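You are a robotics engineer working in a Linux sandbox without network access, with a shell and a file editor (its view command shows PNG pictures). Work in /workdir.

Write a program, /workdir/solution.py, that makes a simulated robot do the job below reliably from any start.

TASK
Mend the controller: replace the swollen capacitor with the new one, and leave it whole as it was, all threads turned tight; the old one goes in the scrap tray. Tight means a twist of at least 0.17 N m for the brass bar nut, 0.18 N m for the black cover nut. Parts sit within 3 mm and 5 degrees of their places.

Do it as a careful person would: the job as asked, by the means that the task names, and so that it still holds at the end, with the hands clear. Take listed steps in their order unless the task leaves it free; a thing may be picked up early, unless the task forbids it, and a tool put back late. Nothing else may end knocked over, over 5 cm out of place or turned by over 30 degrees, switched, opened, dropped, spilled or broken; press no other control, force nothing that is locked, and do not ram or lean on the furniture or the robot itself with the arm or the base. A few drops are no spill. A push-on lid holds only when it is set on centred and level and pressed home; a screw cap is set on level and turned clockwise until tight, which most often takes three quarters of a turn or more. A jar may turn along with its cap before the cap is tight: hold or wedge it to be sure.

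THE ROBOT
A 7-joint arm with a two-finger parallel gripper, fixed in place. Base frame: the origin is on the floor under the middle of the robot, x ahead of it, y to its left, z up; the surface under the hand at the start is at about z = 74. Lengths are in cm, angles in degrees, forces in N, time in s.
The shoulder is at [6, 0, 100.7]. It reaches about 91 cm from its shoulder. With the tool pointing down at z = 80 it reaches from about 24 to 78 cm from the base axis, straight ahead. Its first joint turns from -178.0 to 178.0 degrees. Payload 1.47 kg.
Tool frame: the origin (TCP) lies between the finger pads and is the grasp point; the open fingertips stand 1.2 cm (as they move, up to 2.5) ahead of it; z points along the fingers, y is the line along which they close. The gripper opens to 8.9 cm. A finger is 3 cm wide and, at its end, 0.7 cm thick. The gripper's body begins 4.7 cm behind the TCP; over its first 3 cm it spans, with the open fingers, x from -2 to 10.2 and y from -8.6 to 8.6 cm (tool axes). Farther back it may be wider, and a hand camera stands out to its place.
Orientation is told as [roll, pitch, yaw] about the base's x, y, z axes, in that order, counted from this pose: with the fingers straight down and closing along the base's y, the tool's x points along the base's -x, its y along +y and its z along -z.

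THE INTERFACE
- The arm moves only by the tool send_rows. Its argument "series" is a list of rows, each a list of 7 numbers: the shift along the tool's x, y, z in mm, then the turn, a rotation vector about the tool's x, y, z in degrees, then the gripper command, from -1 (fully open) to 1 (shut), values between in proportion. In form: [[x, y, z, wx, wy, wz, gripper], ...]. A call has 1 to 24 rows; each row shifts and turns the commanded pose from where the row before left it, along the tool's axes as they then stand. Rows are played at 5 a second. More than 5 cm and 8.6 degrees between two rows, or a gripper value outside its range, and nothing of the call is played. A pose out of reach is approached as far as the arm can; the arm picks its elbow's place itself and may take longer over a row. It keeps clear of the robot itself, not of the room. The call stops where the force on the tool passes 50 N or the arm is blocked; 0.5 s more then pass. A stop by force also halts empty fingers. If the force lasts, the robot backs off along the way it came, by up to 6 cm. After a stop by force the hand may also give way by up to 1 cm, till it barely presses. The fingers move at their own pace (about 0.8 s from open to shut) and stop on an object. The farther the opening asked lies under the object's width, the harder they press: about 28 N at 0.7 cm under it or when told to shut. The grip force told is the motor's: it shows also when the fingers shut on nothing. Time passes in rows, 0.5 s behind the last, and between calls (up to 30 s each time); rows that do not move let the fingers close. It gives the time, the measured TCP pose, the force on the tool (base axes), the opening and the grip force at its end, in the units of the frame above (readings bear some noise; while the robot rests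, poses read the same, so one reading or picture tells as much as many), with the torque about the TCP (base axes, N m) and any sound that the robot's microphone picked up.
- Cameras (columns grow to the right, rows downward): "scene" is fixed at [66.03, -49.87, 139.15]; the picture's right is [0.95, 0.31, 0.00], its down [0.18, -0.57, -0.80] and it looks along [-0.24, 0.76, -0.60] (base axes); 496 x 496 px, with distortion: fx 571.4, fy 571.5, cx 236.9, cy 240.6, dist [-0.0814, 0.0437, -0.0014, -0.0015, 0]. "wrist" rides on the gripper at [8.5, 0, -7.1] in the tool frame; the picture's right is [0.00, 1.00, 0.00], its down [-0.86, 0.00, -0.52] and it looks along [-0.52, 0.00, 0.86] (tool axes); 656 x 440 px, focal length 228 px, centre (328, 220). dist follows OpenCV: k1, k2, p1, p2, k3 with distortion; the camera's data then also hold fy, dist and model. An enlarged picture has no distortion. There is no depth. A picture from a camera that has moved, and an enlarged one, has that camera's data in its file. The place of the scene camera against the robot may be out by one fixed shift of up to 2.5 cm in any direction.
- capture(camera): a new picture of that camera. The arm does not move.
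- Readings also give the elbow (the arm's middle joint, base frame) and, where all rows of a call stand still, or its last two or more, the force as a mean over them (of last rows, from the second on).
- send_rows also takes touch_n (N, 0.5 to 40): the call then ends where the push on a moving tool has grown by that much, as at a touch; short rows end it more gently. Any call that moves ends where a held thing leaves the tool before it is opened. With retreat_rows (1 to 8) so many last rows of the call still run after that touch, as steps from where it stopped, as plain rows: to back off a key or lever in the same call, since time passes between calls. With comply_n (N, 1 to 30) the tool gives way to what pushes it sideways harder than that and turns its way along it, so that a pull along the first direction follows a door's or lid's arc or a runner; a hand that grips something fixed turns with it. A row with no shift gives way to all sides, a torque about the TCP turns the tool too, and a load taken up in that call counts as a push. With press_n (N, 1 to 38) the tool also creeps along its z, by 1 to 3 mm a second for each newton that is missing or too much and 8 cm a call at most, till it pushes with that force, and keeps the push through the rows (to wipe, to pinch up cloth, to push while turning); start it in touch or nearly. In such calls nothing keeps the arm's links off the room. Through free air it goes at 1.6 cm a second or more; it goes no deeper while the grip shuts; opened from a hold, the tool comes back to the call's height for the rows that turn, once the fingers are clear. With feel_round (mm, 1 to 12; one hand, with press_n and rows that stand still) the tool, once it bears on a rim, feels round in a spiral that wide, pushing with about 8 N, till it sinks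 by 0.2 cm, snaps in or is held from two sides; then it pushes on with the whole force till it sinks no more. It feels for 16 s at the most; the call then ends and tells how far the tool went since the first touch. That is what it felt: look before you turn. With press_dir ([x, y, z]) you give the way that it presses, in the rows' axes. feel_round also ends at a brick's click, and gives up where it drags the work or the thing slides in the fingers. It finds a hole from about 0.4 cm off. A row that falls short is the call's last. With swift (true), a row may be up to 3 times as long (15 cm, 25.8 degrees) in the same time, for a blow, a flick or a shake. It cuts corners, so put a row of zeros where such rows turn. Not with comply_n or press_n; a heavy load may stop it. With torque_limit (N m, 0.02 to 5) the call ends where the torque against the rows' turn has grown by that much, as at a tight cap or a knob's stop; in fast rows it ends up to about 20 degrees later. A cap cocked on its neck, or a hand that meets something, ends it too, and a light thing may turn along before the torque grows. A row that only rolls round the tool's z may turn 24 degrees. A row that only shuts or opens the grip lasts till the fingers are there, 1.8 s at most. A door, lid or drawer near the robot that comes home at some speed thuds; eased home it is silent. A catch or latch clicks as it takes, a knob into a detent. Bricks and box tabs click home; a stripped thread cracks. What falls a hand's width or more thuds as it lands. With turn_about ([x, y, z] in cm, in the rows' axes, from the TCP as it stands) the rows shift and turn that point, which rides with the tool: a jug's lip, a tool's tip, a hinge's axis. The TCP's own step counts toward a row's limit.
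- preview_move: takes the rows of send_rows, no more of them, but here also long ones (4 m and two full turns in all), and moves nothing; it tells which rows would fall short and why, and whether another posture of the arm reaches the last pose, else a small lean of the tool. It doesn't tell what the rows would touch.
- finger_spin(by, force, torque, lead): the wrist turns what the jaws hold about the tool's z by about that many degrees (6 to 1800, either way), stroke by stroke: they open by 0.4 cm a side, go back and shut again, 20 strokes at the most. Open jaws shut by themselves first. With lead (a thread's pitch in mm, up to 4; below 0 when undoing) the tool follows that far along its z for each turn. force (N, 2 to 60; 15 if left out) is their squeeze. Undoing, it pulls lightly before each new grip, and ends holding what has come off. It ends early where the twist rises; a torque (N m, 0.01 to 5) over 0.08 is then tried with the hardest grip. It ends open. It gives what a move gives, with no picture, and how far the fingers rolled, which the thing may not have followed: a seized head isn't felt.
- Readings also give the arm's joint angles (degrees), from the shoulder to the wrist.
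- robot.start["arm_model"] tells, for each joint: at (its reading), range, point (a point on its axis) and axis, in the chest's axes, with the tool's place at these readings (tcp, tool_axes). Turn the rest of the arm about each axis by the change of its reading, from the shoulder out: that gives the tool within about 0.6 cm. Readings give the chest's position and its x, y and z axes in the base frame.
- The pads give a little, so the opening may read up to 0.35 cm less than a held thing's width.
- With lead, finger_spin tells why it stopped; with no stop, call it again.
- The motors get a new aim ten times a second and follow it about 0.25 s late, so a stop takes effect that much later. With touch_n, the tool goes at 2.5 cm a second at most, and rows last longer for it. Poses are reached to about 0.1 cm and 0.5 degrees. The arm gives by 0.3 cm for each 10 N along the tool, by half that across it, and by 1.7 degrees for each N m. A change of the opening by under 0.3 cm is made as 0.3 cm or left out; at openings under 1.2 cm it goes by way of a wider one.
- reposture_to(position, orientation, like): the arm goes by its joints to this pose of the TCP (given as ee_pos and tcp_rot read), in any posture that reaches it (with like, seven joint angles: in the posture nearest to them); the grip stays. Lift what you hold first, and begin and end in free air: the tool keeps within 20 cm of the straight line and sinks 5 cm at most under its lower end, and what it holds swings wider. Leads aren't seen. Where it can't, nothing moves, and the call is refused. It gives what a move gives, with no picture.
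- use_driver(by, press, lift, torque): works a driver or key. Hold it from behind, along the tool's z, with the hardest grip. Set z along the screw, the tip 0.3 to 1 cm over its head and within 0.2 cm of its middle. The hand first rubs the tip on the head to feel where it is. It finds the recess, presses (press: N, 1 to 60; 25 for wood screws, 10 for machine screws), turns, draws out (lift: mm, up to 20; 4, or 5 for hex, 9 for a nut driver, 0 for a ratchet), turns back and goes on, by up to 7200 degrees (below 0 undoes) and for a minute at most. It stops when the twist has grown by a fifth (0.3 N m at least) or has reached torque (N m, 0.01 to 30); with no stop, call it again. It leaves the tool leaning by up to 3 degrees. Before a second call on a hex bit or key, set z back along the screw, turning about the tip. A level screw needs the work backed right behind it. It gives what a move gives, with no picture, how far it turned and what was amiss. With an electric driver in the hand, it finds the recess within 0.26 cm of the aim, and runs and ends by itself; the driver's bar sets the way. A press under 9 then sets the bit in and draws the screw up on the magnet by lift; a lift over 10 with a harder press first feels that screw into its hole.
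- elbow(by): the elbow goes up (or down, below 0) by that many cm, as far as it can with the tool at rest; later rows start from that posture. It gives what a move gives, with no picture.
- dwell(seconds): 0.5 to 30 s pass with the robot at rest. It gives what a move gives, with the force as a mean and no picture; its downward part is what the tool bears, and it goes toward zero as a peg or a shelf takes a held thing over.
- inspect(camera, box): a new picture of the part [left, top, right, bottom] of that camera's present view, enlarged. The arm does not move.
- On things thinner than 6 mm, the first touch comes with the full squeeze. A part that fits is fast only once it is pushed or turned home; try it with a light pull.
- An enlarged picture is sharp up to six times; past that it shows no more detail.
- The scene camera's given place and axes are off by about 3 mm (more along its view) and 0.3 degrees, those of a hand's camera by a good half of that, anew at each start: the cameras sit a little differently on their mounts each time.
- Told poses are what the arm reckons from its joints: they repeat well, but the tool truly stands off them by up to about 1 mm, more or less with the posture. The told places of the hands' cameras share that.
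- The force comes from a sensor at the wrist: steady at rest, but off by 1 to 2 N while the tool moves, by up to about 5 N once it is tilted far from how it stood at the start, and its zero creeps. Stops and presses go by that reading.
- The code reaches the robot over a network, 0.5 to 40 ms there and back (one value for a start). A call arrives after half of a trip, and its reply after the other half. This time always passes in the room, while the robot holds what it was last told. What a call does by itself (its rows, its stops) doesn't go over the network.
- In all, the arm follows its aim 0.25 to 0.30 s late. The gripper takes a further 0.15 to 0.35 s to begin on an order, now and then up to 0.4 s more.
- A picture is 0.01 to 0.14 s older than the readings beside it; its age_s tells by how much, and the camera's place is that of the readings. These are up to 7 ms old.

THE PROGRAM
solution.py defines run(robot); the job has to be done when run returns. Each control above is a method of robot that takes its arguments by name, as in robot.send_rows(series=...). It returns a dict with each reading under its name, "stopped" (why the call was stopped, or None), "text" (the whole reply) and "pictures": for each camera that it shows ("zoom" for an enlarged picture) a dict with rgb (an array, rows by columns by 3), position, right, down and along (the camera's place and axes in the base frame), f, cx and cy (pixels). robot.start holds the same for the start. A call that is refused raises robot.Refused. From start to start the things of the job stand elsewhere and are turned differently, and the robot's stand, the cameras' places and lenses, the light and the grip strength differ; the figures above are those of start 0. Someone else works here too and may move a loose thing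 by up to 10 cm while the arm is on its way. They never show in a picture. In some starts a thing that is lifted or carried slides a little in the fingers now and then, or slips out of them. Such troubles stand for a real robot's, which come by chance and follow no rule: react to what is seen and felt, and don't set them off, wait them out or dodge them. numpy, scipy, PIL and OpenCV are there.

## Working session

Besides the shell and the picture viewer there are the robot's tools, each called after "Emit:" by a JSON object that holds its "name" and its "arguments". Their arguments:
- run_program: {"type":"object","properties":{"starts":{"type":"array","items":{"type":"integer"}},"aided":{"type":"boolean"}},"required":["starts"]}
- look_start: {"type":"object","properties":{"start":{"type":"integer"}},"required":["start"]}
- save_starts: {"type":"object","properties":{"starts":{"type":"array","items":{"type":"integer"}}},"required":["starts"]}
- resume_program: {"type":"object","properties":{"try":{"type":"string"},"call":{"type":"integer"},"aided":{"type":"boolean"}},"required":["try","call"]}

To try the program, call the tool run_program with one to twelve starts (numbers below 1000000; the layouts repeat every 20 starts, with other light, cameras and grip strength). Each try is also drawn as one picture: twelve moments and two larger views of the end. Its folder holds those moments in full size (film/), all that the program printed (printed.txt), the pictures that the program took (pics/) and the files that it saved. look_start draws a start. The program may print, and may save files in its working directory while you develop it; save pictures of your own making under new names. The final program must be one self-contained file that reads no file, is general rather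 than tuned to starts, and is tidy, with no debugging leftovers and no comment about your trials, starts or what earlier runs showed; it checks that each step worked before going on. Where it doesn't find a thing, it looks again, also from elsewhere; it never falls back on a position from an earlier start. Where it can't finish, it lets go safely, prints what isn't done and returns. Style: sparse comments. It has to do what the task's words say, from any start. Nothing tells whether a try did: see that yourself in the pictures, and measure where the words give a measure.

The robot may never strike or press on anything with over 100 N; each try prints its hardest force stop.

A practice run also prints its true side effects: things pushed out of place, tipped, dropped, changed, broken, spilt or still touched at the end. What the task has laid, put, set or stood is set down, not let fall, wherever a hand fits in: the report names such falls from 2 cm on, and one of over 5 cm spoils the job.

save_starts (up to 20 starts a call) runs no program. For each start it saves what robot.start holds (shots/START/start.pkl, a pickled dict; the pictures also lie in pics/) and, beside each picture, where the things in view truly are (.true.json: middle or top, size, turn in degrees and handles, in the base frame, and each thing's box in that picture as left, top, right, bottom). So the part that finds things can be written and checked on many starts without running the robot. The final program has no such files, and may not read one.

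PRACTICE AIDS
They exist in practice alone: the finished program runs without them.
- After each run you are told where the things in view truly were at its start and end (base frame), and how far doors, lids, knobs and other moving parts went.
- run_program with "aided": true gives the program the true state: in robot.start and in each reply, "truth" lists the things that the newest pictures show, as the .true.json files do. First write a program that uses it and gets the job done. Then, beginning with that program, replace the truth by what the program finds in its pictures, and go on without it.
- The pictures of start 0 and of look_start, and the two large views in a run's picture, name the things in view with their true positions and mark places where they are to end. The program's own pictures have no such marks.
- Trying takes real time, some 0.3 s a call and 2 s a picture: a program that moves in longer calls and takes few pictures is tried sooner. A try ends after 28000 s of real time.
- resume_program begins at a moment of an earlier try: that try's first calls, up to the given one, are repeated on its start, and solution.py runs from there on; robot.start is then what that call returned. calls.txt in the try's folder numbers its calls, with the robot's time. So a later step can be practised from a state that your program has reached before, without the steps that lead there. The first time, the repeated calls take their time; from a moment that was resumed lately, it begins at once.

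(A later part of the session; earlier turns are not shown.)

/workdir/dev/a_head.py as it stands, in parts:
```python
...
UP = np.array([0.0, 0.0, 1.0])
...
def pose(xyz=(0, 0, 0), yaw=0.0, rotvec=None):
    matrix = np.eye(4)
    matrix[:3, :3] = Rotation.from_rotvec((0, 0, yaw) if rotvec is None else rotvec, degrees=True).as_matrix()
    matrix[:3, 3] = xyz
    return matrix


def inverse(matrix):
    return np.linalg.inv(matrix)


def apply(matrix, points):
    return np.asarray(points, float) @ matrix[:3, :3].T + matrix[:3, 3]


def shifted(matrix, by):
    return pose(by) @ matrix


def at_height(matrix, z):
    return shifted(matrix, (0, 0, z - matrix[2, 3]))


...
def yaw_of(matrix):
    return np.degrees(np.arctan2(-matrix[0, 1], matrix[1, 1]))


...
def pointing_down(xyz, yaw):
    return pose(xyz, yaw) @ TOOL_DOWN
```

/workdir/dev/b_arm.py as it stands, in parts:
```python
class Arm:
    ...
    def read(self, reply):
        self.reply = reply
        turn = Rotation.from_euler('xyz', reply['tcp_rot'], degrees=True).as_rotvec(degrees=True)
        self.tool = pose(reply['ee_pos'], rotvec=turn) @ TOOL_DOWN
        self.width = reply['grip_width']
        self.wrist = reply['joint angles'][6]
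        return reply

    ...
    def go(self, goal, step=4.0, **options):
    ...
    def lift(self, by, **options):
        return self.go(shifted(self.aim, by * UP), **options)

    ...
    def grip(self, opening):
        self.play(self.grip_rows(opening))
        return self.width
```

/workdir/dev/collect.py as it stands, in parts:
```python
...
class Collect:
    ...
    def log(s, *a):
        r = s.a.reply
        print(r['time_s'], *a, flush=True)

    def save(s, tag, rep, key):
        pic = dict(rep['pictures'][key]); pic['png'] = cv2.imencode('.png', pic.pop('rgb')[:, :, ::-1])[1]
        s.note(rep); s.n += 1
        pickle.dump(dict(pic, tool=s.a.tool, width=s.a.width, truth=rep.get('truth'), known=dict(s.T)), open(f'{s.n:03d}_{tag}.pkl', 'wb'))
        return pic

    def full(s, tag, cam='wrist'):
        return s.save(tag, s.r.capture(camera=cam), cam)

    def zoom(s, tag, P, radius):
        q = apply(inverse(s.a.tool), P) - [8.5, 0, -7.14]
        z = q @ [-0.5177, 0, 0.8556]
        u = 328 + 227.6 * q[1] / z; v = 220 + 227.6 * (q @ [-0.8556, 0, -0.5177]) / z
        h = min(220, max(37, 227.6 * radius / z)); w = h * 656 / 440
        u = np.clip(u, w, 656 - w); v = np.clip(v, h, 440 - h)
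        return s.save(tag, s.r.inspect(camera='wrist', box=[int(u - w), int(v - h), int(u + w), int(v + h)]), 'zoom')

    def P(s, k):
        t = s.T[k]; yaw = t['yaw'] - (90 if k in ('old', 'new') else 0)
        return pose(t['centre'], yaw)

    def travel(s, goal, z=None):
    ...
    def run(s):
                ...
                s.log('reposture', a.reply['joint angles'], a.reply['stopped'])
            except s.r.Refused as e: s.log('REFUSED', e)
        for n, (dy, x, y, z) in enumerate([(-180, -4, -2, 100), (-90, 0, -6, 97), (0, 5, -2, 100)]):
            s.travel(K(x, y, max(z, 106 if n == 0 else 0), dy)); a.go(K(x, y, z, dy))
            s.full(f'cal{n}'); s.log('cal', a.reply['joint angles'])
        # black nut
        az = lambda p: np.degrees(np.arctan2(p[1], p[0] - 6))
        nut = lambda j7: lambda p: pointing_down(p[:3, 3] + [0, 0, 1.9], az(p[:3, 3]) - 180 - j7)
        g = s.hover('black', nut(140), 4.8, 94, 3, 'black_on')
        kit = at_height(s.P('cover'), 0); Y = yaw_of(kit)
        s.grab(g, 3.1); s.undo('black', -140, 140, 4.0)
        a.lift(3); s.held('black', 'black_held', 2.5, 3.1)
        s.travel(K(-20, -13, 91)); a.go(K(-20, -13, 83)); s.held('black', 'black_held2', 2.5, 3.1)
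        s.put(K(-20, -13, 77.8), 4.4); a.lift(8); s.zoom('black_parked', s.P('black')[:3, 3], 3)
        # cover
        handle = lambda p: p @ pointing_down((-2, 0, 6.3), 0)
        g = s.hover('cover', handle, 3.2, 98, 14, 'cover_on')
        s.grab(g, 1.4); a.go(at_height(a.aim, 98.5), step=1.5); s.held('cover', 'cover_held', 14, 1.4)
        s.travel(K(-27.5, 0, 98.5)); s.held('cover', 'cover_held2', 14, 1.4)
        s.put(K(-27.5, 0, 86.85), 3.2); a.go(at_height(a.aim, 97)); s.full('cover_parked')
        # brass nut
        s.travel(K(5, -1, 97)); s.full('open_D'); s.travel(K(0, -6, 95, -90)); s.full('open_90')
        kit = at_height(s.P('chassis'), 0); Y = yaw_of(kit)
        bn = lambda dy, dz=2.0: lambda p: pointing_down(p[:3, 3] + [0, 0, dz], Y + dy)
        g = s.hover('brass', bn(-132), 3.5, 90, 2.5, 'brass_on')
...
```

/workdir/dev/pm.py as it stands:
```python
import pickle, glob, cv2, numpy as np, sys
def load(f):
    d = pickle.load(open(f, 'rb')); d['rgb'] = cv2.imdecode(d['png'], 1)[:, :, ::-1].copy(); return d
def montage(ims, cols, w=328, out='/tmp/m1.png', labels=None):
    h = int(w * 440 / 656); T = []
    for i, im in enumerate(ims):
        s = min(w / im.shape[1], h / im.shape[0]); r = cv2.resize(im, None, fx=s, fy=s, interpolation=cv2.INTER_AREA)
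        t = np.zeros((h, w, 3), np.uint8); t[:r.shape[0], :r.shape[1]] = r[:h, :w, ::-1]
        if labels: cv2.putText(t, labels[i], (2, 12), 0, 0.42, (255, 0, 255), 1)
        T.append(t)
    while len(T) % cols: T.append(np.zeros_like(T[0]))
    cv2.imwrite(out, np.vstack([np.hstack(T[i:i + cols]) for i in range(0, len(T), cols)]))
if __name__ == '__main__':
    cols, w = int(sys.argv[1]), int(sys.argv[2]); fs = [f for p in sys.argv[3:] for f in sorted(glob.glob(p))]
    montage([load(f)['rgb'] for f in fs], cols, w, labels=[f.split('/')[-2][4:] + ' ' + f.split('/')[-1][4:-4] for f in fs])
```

View /tmp/m1.png

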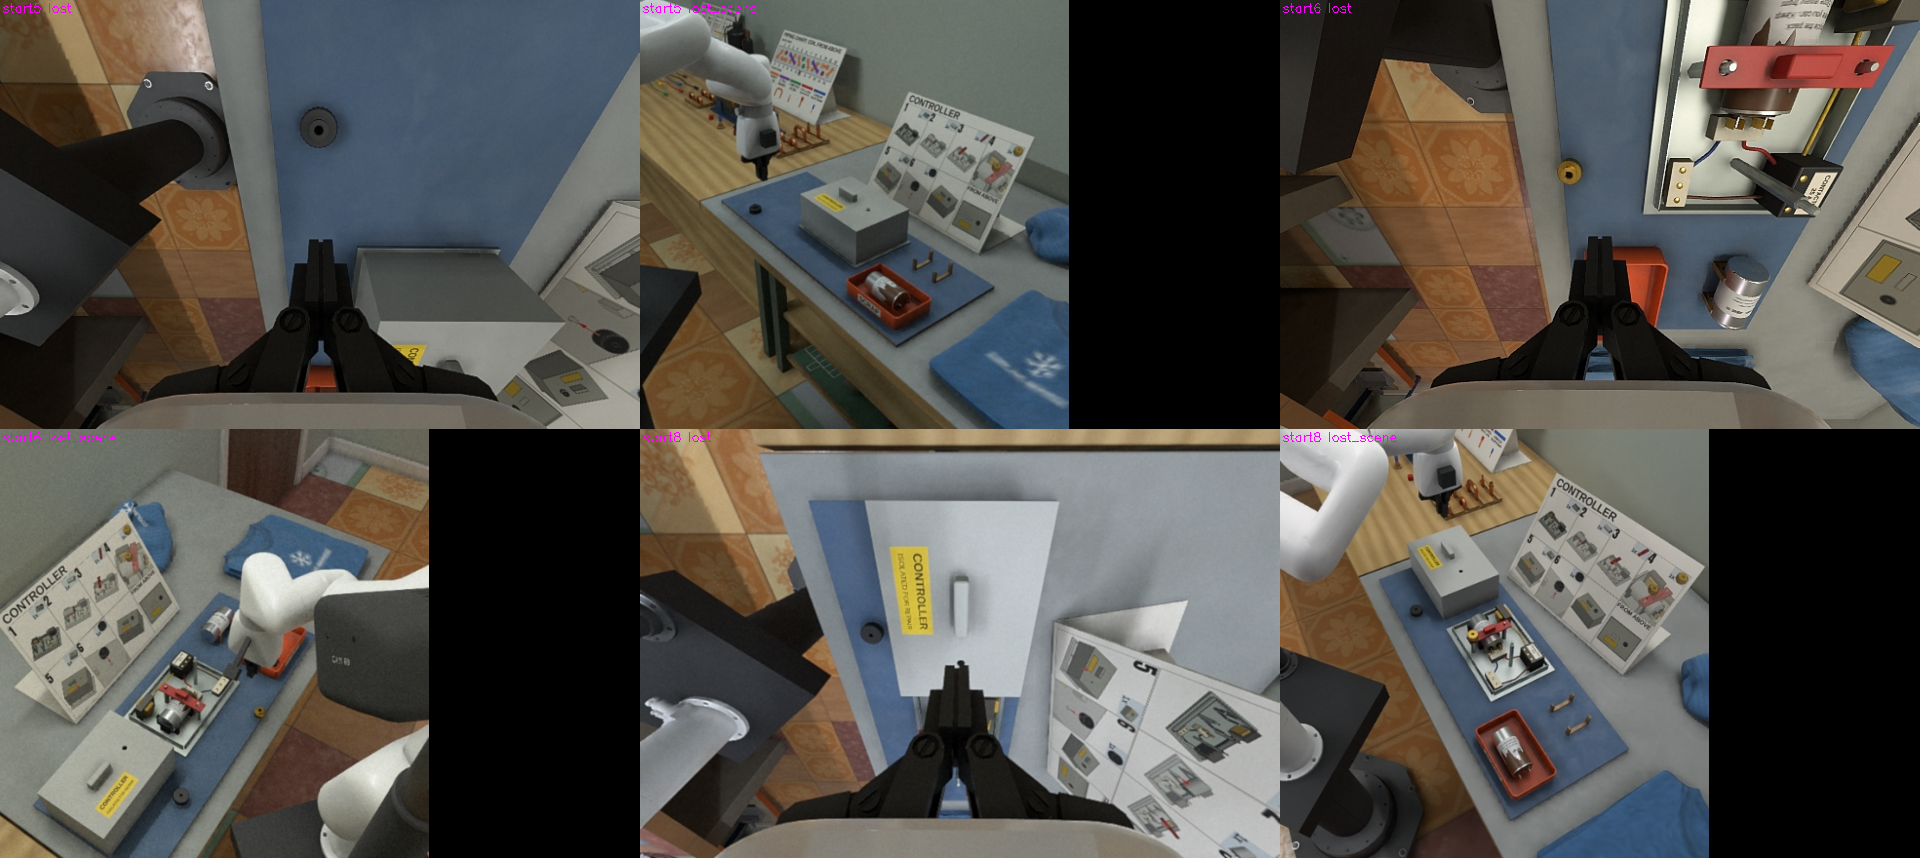

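```bash
cd /workdir && cat > dev/ex_flip.py <<'EOF'

class Flip(Collect):
    def scene_zoom(s, tag, P, half=42):
        if not hasattr(s, 'sc'): s.sc = s.r.capture(camera='scene')['pictures']['scene']
        c = s.sc; q = np.array(P) - c['position']; z = q @ c['along']
        u = c['cx'] + c['f'] * (q @ c['right']) / z; v = c['cy'] + c['f'] * (q @ c['down']) / z
        s.save(tag, s.r.inspect(camera='scene', box=[int(u - half), int(v - half), int(u + half), int(v + half)]), 'zoom')

    def run(s):
        a = s.a
        s.full('a'); s.full('b', 'scene')
        k = 'brass' if 'brass' in s.T and s.T['brass']['tilt'] > 100 else 'black'
        R, H, head = (1.25, 1.7, 1.2) if k == 'brass' else (1.6, 2.0, 1.5)
        kit = at_height(s.P('chassis'), 0); Y = yaw_of(kit)
        K = lambda x, y, z, dy=0: pointing_down(apply(kit, (x, y, z)), Y + dy)
        p = s.P(k)[:3, 3]; q = apply(inverse(kit), p); s.log('nut in kit', q.round(1))
        a.opening = 8.9
        for n, (dx, dy, z) in enumerate([(2, 0, 86), (10, 0, 88), (4, -11, 82)]):
            s.travel(K(q[0] + dx, q[1] + dy, z), 90); a.go(K(q[0] + dx, q[1] + dy, z)); s.zoom(f'side{n}', p, 2.5)
        s.scene_zoom('scene_nut', p)
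        a.opening = 2 * R + 1.2
        s.travel(K(q[0], q[1], 90), 90)
        lean = lambda d: pose(rotvec=(0, d, 0))
        def tool(centre, angle, c): return pointing_down(centre, Y) @ lean(angle) @ pose((-c[0], 0, -c[1]))
        A, B = 62, -28
        def offs(h1, h2):
            d = [np.array([-np.sin(np.radians(t)), np.cos(np.radians(t))]) for t in (A, B)]
            low = [1.5 * abs(v[0]) + 2.5 * v[1] + 0.1 for v in d]
            return np.linalg.solve(np.array(d), [low[0] - h1, low[1] - h2])
        hs = [head / 2, R, H - head / 2]
        for st in range(2):
            c = offs(hs[st], hs[st + 1]); s.log('offs', c.round(2))
            g = tool([p[0], p[1], 74.9 + hs[st]], A, c)
            s.log('cam z', apply(g, (8.5, 0, -7.1))[2].round(1))
            ok = a.go(shifted(g, (6 if st == 0 else 1.0) * UP)); s.log('hover', ok, a.reply['stopped'], a.reply['joint angles'])
            ok = a.go(g, touch_n=6); s.log('down', ok, (a.tool[:3, 3] - g[:3, 3]).round(2), a.reply['force'])
            s.log('grip', a.grip(0)); s.scene_zoom(f'grip{st}', p + [0, 0, 2]); s.zoom(f'grip{st}w', p, 2.5); s.full('sc', 'scene')
            a.lift(1.2)
            g2 = tool([p[0], p[1], 74.9 + hs[st + 1]], B, c)
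            ok = a.go(shifted(g2, 1.2 * UP)); s.log('turned', ok, a.reply['stopped'], a.reply['joint angles'], a.width)
            ok = a.go(shifted(g2, -0.2 * UP), step=0.15, touch_n=4); s.log('set', ok, (a.tool[:3, 3] - g2[:3, 3]).round(2), a.reply['force'])
            s.scene_zoom(f'set{st}', p + [0, 0, 2]); s.zoom(f'set{st}w', p, 2.5); s.full('sc', 'scene')
            a.grip(2 * R + 0.8); s.zoom(f'rel{st}w', p, 2.5); s.log(s.T[k])
            a.lift(1.0)
        a.go(K(q[0], q[1], 86)); s.zoom('after', p, 2.5); s.log(s.T[k])


def run(robot):
    Flip(robot).run()
EOF
cat dev/a_head.py dev/b_arm.py dev/collect.py dev/ex_flip.py > solution.py; python3 -c "
exec(open('/workdir/dev/a_head.py').read())
g=pointing_down((0,0,0),0)@pose(rotvec=(0,62,0)); print(apply(g,(8.5,0,-7.1)), apply(g,(0,0,-20)))"
```

```text
[ 2.27841963  0.         10.83830264] [17.65895186  0.          9.38943126]
```

```bash
cd /workdir && sed -i 's/return pointing_down(centre, Y) @ lean/return pointing_down(centre, Y - 180) @ lean/; s/s.travel(K(q\[0\], q\[1\], 90), 90)/s.travel(K(q[0], q[1], 92, -180), 92)/' dev/ex_flip.py && cat dev/a_head.py dev/b_arm.py dev/collect.py dev/ex_flip.py > solution.py; grep -n "180" dev/ex_flip.py
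```

```text
22:        s.travel(K(q[0], q[1], 92, -180), 92)
24:        def tool(centre, angle, c): return pointing_down(centre, Y - 180) @ lean(angle) @ pose((-c[0], 0, -c[1]))
```

Emit:
{"name": "resume_program", "arguments": {"try": "020_start6", "call": 125, "aided": true}}

```text
start 6: the program ran to its end; ended at 315 s after 51 calls; force stops 0; side effects: none; picture: runs/021_start6/film.png
truly, at the start (base frame, cm): new capacitor middle [65.2, 9.4, 77.5], turned 42.0 degrees; controller cover middle [46.5, 23.7, 81.1], turned -48.0 degrees; black cover nut middle [50.1, 19.6, 85.5], turned -48.0 degrees; scrap tray top [54.9, -1.6, 75.3], turned -48.0 degrees; scrap tray middle [54.9, -1.6, 76.6], turned -48.0 degrees; controller chassis middle [46.5, 23.7, 80.1], turned -48.0 degrees; blue kit board middle [43.6, 22.5, 76.0], turned -48.0 degrees
truly, at the end (base frame, cm): new capacitor middle [65.2, 9.4, 77.5], turned 42.0 degrees; red clamp bar middle [43.9, 24.2, 81.4], turned -48.0 degrees; controller cover middle [29.5, 42.6, 80.5], turned -48.0 degrees; brass bar nut middle [38.5, 7.7, 75.7], turned -159.0 degrees; black cover nut middle [23.7, 29.7, 75.9], turned 0.0 degrees; swollen capacitor middle [43.1, 25.1, 78.1], turned 42.0 degrees; blue kit board middle [43.6, 22.4, 76.0], turned -48.0 degrees; controller chassis middle [46.5, 23.6, 80.1], turned -48.0 degrees; scrap tray middle [54.9, -1.6, 76.6], turned -48.0 degrees; controller leaflet middle [68.6, 38.8, 87.3], turned -48.0 degrees
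265.3 nut in kit [  6.3 -16.6  75.7]
279.9 offs [-0.94  2.49]
279.9 cam z 88.3
282.6 hover True None [-40.2, -27.2, 93.1, 158.1, -51.4, 45.4, 143.4]
285.6 down True [-0.01  0.01 -0.02] [0.1, 1.0, 0.6]
286.8 grip 2.5
290.6 turned True None [-22.2, 9.9, 21.5, 138.5, 20.9, 53.7, 32.0] 2.5
293.2 set True [ 0.   -0.02 -0.04] [-0.6, 0.1, 3.1]
294.5 {'name': 'brass bar nut', 'centre': [38.7, 7.6, 76.2], 'size': [2.5, 2.5, 1.7], 'yaw': -138.0, 'tilt': 90, 'foot_top_z': [74.5, 77.8]}
295.4 offs [-0.29  2.32]
295.4 cam z 88.3
298.2 hover True None [-8.1, 25.2, 58.2, 152.2, -84.0, 84.3, 168.2]
299.2 down True [ 0.01 -0.1  -0.06] [0.4, 0.4, 0.9]
300.4 grip 2.5
304.1 turned True None [-19.0, 9.2, 19.0, 139.1, 22.1, 53.6, 31.8] 2.5
306.7 set True [ 0.08 -0.05 -0.09] [-0.6, 0.2, 2.6]
308.1 {'name': 'brass bar nut', 'centre': [38.5, 7.7, 75.7], 'size': [2.5, 2.5, 1.7], 'yaw': -159.0, 'tilt': 0, 'foot_top_z': [74.9, 76.6]}
315.1 {'name': 'brass bar nut', 'centre': [38.5, 7.7, 75.7], 'size': [2.5, 2.5, 1.7], 'yaw': -159.0, 'tilt': 0, 'foot_top_z': [74.9, 76.6]}
```

```bash
cd /workdir && python3 dev/pm.py 4 480 'runs/021_start6/00[3-9]*.pkl' 'runs/021_start6/0[12]*.pkl'
```

```text
(no output)
```

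View /tmp/m1.png

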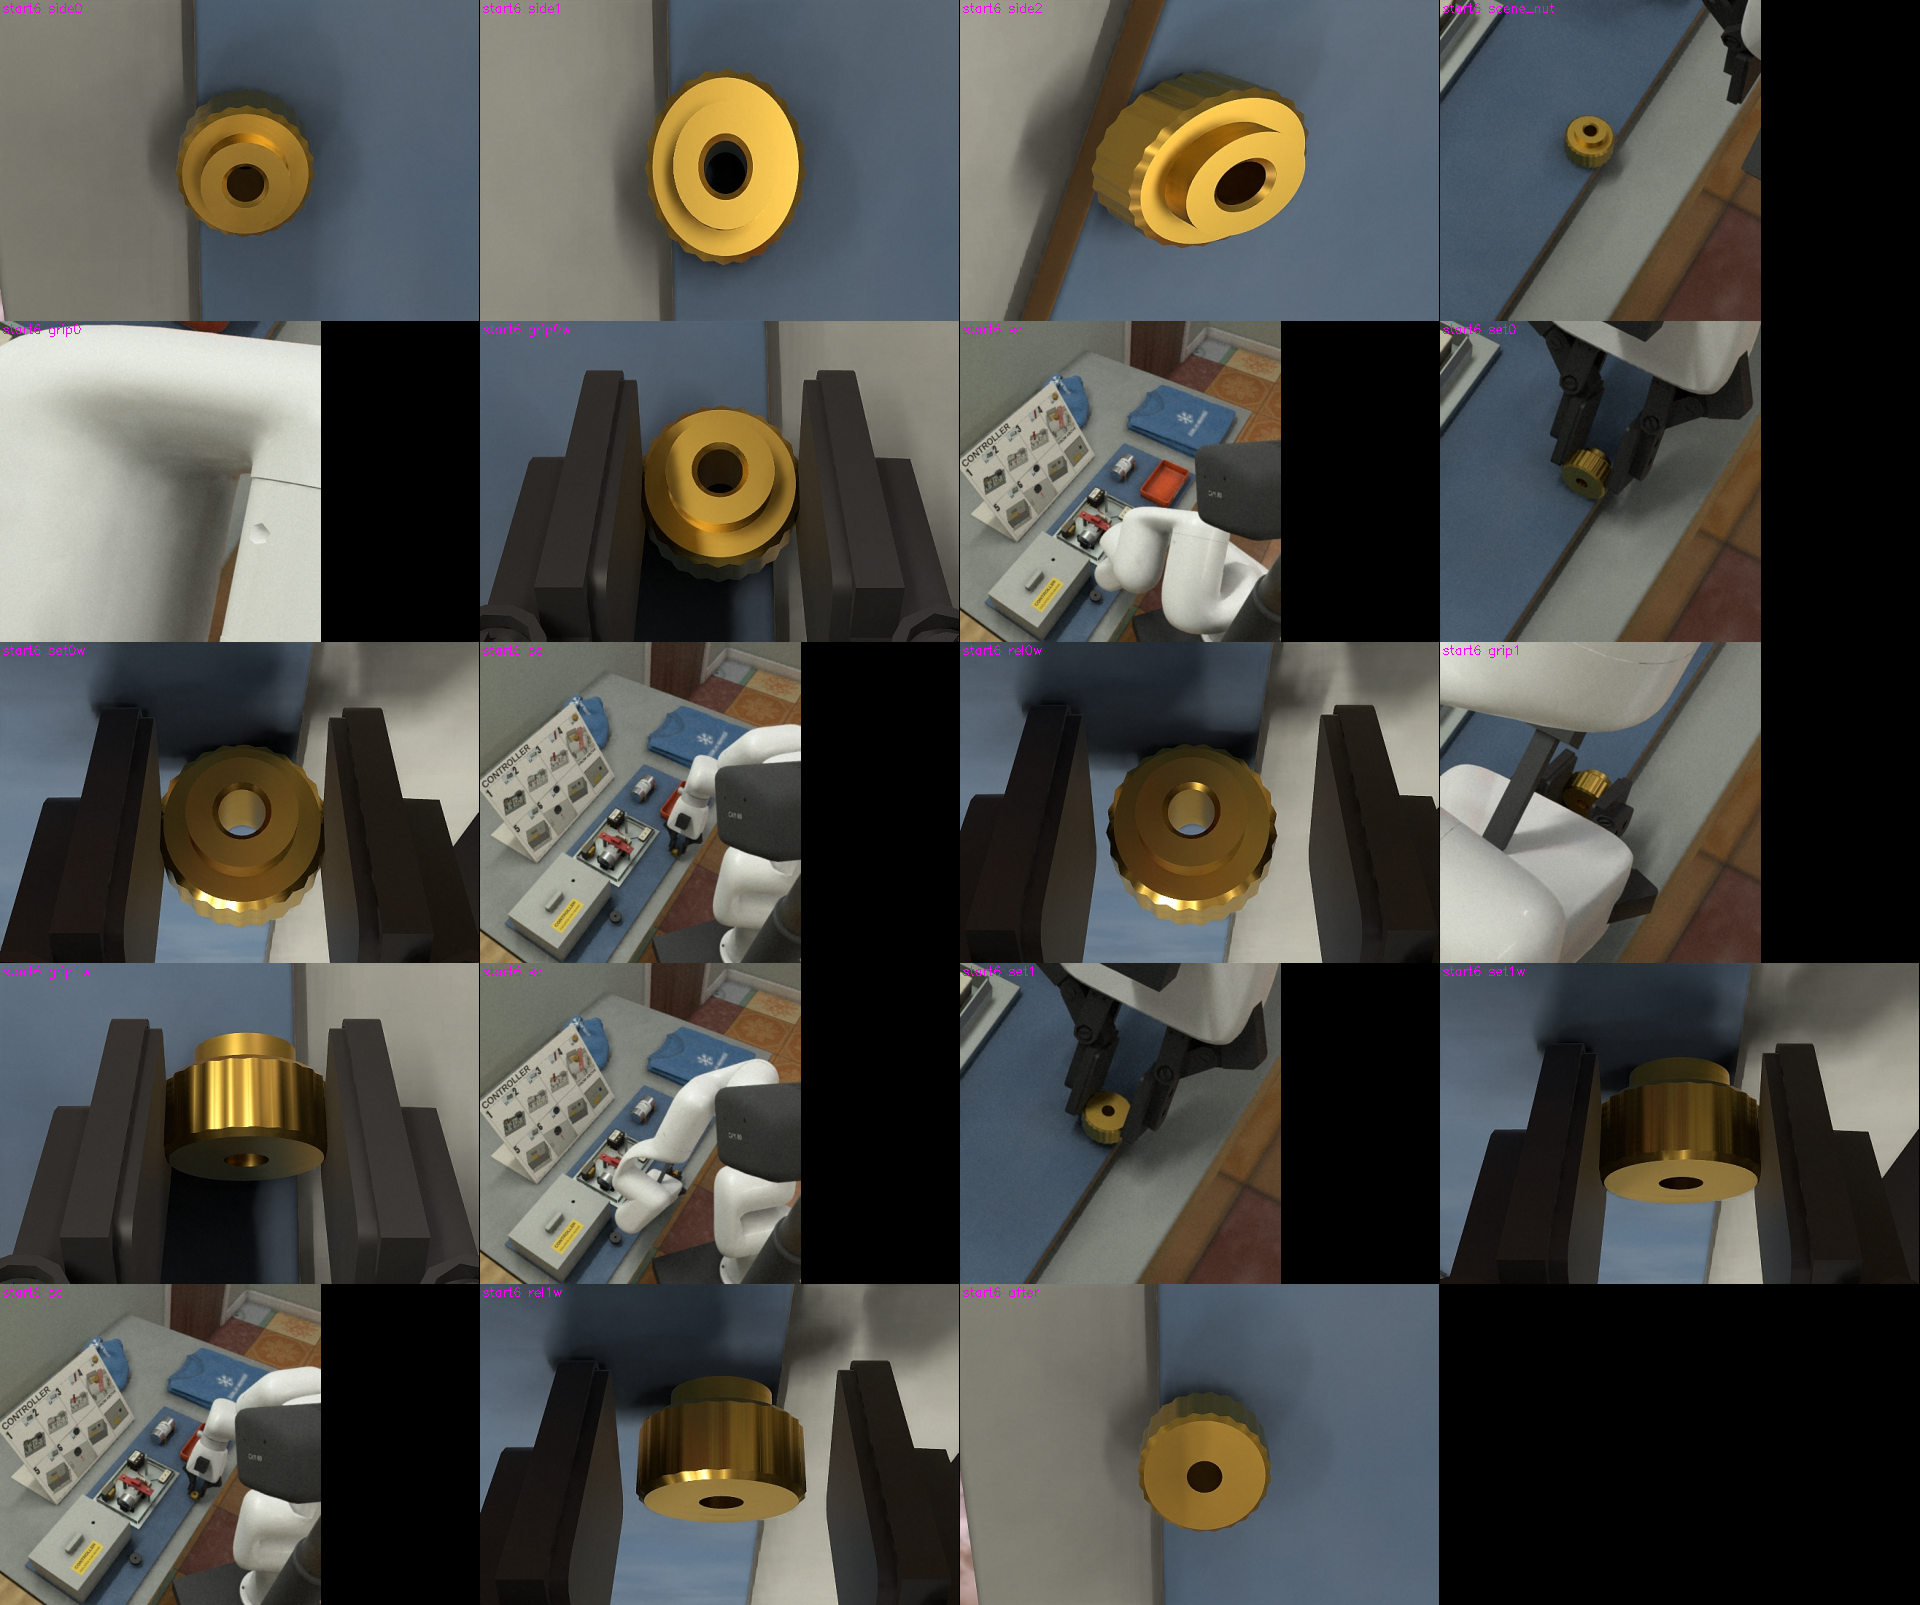

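```bash
cd /workdir && cat > /tmp/t.py <<'EOF'
import json,numpy as np,pickle
exec(open('/workdir/dev/a_head.py').read())
for s in range(20):
    T=json.load(open(f'shots/{s}/pics/000_scene.true.json'))
    T=T if isinstance(T,list) else T.get('things',T)
    c=[t for t in T if t['name']=='controller cover'][0]
    kit=pose([*c['centre'][:2],0],c['yaw'])
    st=pickle.load(open(f'shots/{s}/start.pkl','rb'))
    o=[(t['name'][:8],apply(inverse(kit),t['centre']).round(1).tolist(),int(t['yaw']-c['yaw'])) for t in T if 'centre' in t and t['name'] in('new capacitor','scrap tray','controller leaflet')]
    print(s,c['centre'][2],c['yaw'],'sh',apply(inverse(kit),(6,0,100.7)).round(0)[:2],'tcp',apply(inverse(kit),st['ee_pos']).round(0),st['chest position'],o)
print(st['arm_model'])
print({k:(v if k!='rgb' else v.shape) for k,v in st['pictures']['scene'].items()})
EOF
python3 /tmp/t.py
```

```text
0 81.1 -45.0 sh [-13. -47.] tcp [-21. -10. 109.] [0.0, 0.01, 100.7] [('new capa', [23.1, 4.5, 77.5], 90)]
1 81.1 -39.0 sh [ -0. -52.] tcp [-21. -22. 108.] [0.0, 0.0, 100.7] [('new capa', [23.1, 4.5, 77.5], 90)]
2 81.1 -83.0 sh [-16. -42.] tcp [ -7. -10. 112.] [0.01, 0.0, 100.69] [('new capa', [23.1, 4.4, 77.5], 90)]
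3 81.1 -48.0 sh [  1. -55.] tcp [ 22. -29. 105.] [0.01, 0.0, 100.7] [('new capa', [23.1, 4.5, 77.5], 90), ('scrap tr', [24.6, -10.5, 76.6], 0)]
4 81.1 -40.0 sh [-10. -47.] tcp [ 27. -30. 107.] [0.01, -0.0, 100.7] [('new capa', [23.2, 4.3, 77.5], 90), ('scrap tr', [24.4, -10.7, 76.6], 0)]
5 81.1 -41.0 sh [ -4. -60.] tcp [ 23. -32. 111.] [0.02, -0.0, 100.69] [('new capa', [23.1, 4.4, 77.5], 90), ('scrap tr', [24.4, -10.6, 76.6], 0)]
6 81.1 -48.0 sh [ -9. -46.] tcp [ 15. -14. 103.] [-0.0, 0.0, 100.71] [('new capa', [23.1, 4.3, 77.5], 90), ('scrap tr', [24.4, -10.7, 76.6], 0)]
7 81.1 -43.0 sh [-16. -56.] tcp [ -4. -10. 112.] [0.0, 0.02, 100.69] [('new capa', [23.1, 4.4, 77.5], 90)]
8 81.1 -41.0 sh [  2. -51.] tcp [-27. -10. 112.] [-0.01, 0.01, 100.71] [('new capa', [23.1, 4.6, 77.5], 90)]
9 81.1 -39.0 sh [  1. -51.] tcp [ 32. -27. 108.] [0.01, -0.01, 100.71] [('new capa', [23.1, 4.5, 77.5], 90), ('scrap tr', [24.5, -10.4, 76.6], 0)]
10 81.1 -49.0 sh [-10. -48.] tcp [-10.  -2. 105.] [0.02, 0.01, 100.7] [('new capa', [23.1, 4.5, 77.5], 90), ('controll', [-3.5, 27.0, 87.3], -10)]
11 81.1 -51.0 sh [-18. -49.] tcp [  8. -24. 103.] [-0.0, -0.0, 100.69] [('new capa', [23.1, 4.5, 77.5], 90), ('scrap tr', [24.5, -10.4, 76.6], 0)]
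12 81.1 -46.0 sh [-12. -60.] tcp [  9. -39. 109.] [0.0, -0.02, 100.71] [('new capa', [23.1, 4.4, 77.5], 90)]
13 81.1 -39.0 sh [ -3. -57.] tcp [-23. -14. 108.] [0.0, 0.0, 100.71] [('new capa', [23.1, 4.7, 77.5], 90)]
14 81.1 -49.0 sh [ -4. -58.] tcp [ -8. -14. 112.] [-0.0, -0.01, 100.71] [('new capa', [23.1, 4.6, 77.5], 90)]
15 81.1 -46.0 sh [ -4. -56.] tcp [ 23. -38. 109.] [0.01, 0.01, 100.67] [('new capa', [23.2, 4.4, 77.5], 90), ('scrap tr', [24.5, -10.6, 76.6], 0)]
16 81.1 -48.0 sh [ -4. -49.] tcp [-20. -19. 103.] [-0.01, -0.01, 100.69] [('new capa', [23.1, 4.3, 77.5], 90)]
17 81.1 -46.0 sh [ -4. -62.] tcp [-31. -24. 112.] [-0.01, 0.0, 100.7] [('new capa', [23.0, 4.6, 77.5], 90)]
18 81.1 -50.0 sh [-17. -49.] tcp [-28.  -0. 110.] [-0.01, 0.01, 100.7] [('new capa', [23.1, 4.5, 77.5], 90)]
19 81.1 -40.0 sh [ -4. -51.] tcp [ 24. -25. 103.] [-0.0, -0.01, 100.72] [('new capa', [23.0, 4.6, 77.5], 90), ('scrap tr', [24.4, -10.4, 76.6], 0)]
{'at': [81.54, -45.08, -57.04, 122.82, -36.54, 86.63, -143.42], 'range': [[-175.0, 175.0], [-116.0, 118.0], [-175.0, 175.0], [-3.0, 181.0], [-175.0, 175.0], [-95.0, 178.0], [-175.0, 175.0]], 'point': [[6.0, 0.0, 0.0], [6.0, 0.0, 0.0], [2.95, -20.52, 20.69], [7.6, -19.18, 22.71], [38.1, -2.27, 26.91], [38.1, -2.27, 26.91], [44.2, 2.25, 17.21]], 'axis': [[0.0, 0.0, 1.0], [-0.9891, 0.1471, 0.0], [-0.1042, -0.7004, 0.7061], [-0.451, 0.666, 0.5942], [0.8014, 0.5952, -0.0589], [-0.5963, 0.8028, -0.0003], [0.0, -0.0003, -1.0]], 'slides': [False, False, False, False, False, False, False], 'tcp': [44.2, 2.25, 2.23], 'tool_axes': [[-1.0, -0.0004, 0.0], [-0.0004, 1.0, -0.0003], [0.0, -0.0003, -1.0]]}
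{'position': array([-20.35,  47.49, 136.93]), 'right': array([-0.2917, -0.9565,  0.    ]), 'down': array([-0.514 ,  0.1567, -0.8434]), 'along': array([ 0.8067, -0.246 , -0.5373]), 'f': 440.0, 'cx': 236.9, 'cy': 240.6, 'fy': 440.1, 'dist': array([-0.0814,  0.0437, -0.0014, -0.0015,  0.    ]), 'model': 'radial', 'age_s': 0.095, 'rgb': (496, 496, 3)}
```

```bash
cd /workdir && cat > dev/rect.py <<'EOF'
import sys; sys.path.insert(0,'/workdir/dev')
from pm import *
exec(open('/workdir/dev/a_head.py').read())
def get(start, tag): 
    return load(sorted(glob.glob(f'/workdir/runs/0[12][05]_start{start}/*[0-9]_{tag}.pkl'))[-1])
def truth(d,k):
    t=d['known'][k]; return pose(t['centre'], t['yaw']-(90 if k in('old','new') else 0))
def rect(d, frame, z, xr, yr, s=50):
    xs=np.arange(xr[0],xr[1],1/s); ys=np.arange(yr[1],yr[0],-1/s)
    X,Y=np.meshgrid(xs,ys); P=apply(frame,np.stack([X,Y,0*X+z],-1))-d['position']
    Z=P@d['along']; u=d['cx']+d['f']*(P@d['right'])/Z-.5; v=d['cy']+d['f']*(P@d['down'])/Z-.5
    im=cv2.remap(d['rgb'],u.astype('f4'),v.astype('f4'),cv2.INTER_CUBIC)[:,:,::-1].copy()
    for x in range(int(np.ceil(xr[0])),int(xr[1])+1):
        for y in range(int(np.ceil(yr[0])),int(yr[1])+1):
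            cv2.drawMarker(im,(int((x-xr[0])*s),int((yr[1]-y)*s)),(255,0,255),cv2.MARKER_CROSS,5)
        cv2.putText(im,str(x),(int((x-xr[0])*s)-6,12),0,0.4,(0,255,0))
    for y in range(int(np.ceil(yr[0])),int(yr[1])+1): cv2.putText(im,str(y),(0,int((yr[1]-y)*s)+4),0,0.4,(0,255,0))
    return im
if __name__=='__main__':
    d=get(2,'cal1'); k=at_height(truth(d,'cover'),0)
    a=rect(d,k,84.5,(-12.5,12.5),(-9.5,9.5),38)
    d=get(2,'cover_on'); b=rect(d,k,84.5,(-12.5,12.5),(-9.5,9.5),38)
    d=get(2,'empty_D'); k=at_height(truth(d,'chassis'),0); c=rect(d,k,75.5,(-12.5,12.5),(-9.5,9.5),38)
    d=get(2,'open_90'); k=at_height(truth(d,'chassis'),0); e=rect(d,k,75.5,(-12.5,12.5),(-9.5,9.5),38)
    cv2.imwrite('/tmp/m1.png',np.vstack([np.hstack([a,b]),np.hstack([c,e])]))
    for t in ['cal1','cover_on','black_on','black_held']:
        d=get(2,t); print({k:d[k] for k in ['position','right','down','along','f','cx','cy']},d['rgb'].shape)
EOF
python3 dev/rect.py
```

```text
{'position': array([ 52.07, -10.36, 104.13]), 'right': array([ 0.1233, -0.9924,  0.0047]), 'down': array([-0.8499, -0.1031,  0.5167]), 'along': array([-0.5123, -0.0677, -0.8561]), 'f': 227.6, 'cx': 328.0, 'cy': 220.0} (440, 656, 3)
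{'position': array([ 48.02,  -0.32, 105.21]), 'right': array([0.9917, 0.1287, 0.0024]), 'down': array([ 0.109 , -0.8492,  0.5167]), 'along': array([ 0.0685, -0.5122, -0.8562]), 'f': 410.1, 'cx': 328.0, 'cy': 275.9} (440, 656, 3)
{'position': array([ 42.24, -19.26, 101.15]), 'right': array([-0.3424,  0.9396,  0.0031]), 'down': array([0.8052, 0.2917, 0.5163]), 'along': array([ 0.4842,  0.1793, -0.8564]), 'f': 1298.2, 'cx': 330.9, 'cy': 282.7} (440, 656, 3)
{'position': array([45.86, -8.96, 98.7 ]), 'right': array([0.8654, 0.501 , 0.0024]), 'down': array([ 0.4284, -0.7425,  0.5151]), 'along': array([ 0.2598, -0.4447, -0.8572]), 'f': 1032.3, 'cx': 330.3, 'cy': -22.7} (440, 656, 3)
```

View /tmp/m1.png

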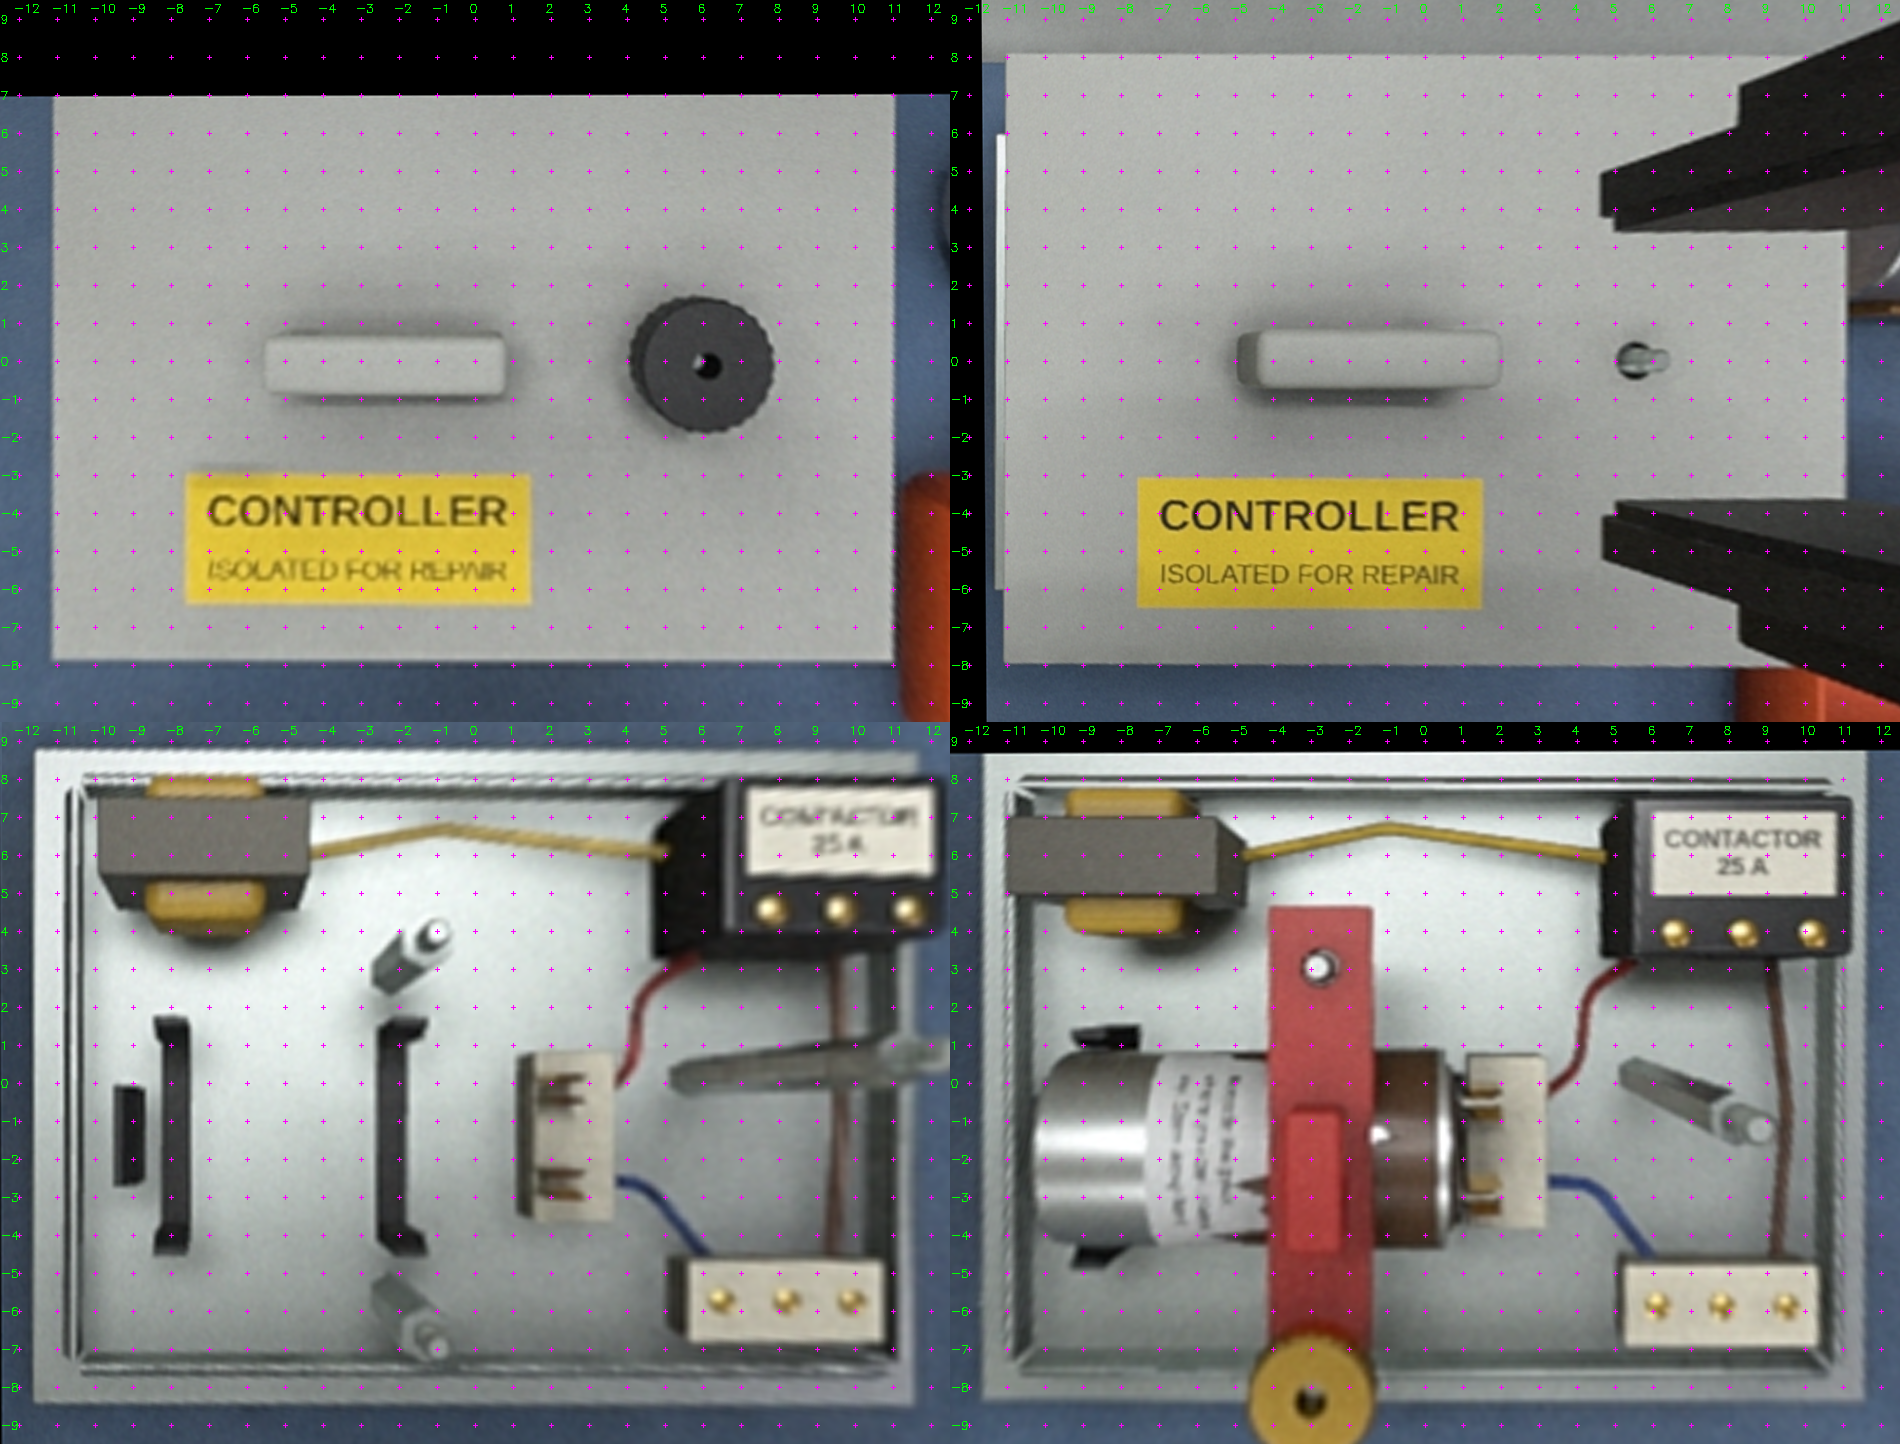

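```bash
cd /workdir && python3 - <<'EOF'
import sys; sys.path.insert(0,'dev')
from rect import *
ims=[]
for st,tag in [(2,'black_held2'),(2,'brass_held3'),(3,'cal2'),(3,'stud'),(4,'new_held2'),(4,'bar_held4')]:
    d=get(st,tag); im=(255*(d['rgb']/255.)**0.55).astype('u1')
    w=d['width']; tip=np.interp(w,[0,2.4,3.2,4.5,6,8.9],[2.45,2.53,2.5,2.36,2.14,1.25])
    def pr(p):
        P=apply(d['tool'],p)-d['position']; Z=P@d['along']; return (int(16*(d['cx']+d['f']*(P@d['right'])/Z-.5)),int(16*(d['cy']+d['f']*(P@d['down'])/Z-.5)))
    for y in (w/2,w/2+0.7):
        for z in range(0,7):
            for x in (-1.5,1.5): cv2.circle(im,pr((x,y,tip-z)),24,(255,0,0) if x>0 else (0,255,0),-1,cv2.LINE_AA,4)
    ims.append(im)
montage(ims,3,656)
EOF
```

```text
(no output)
```

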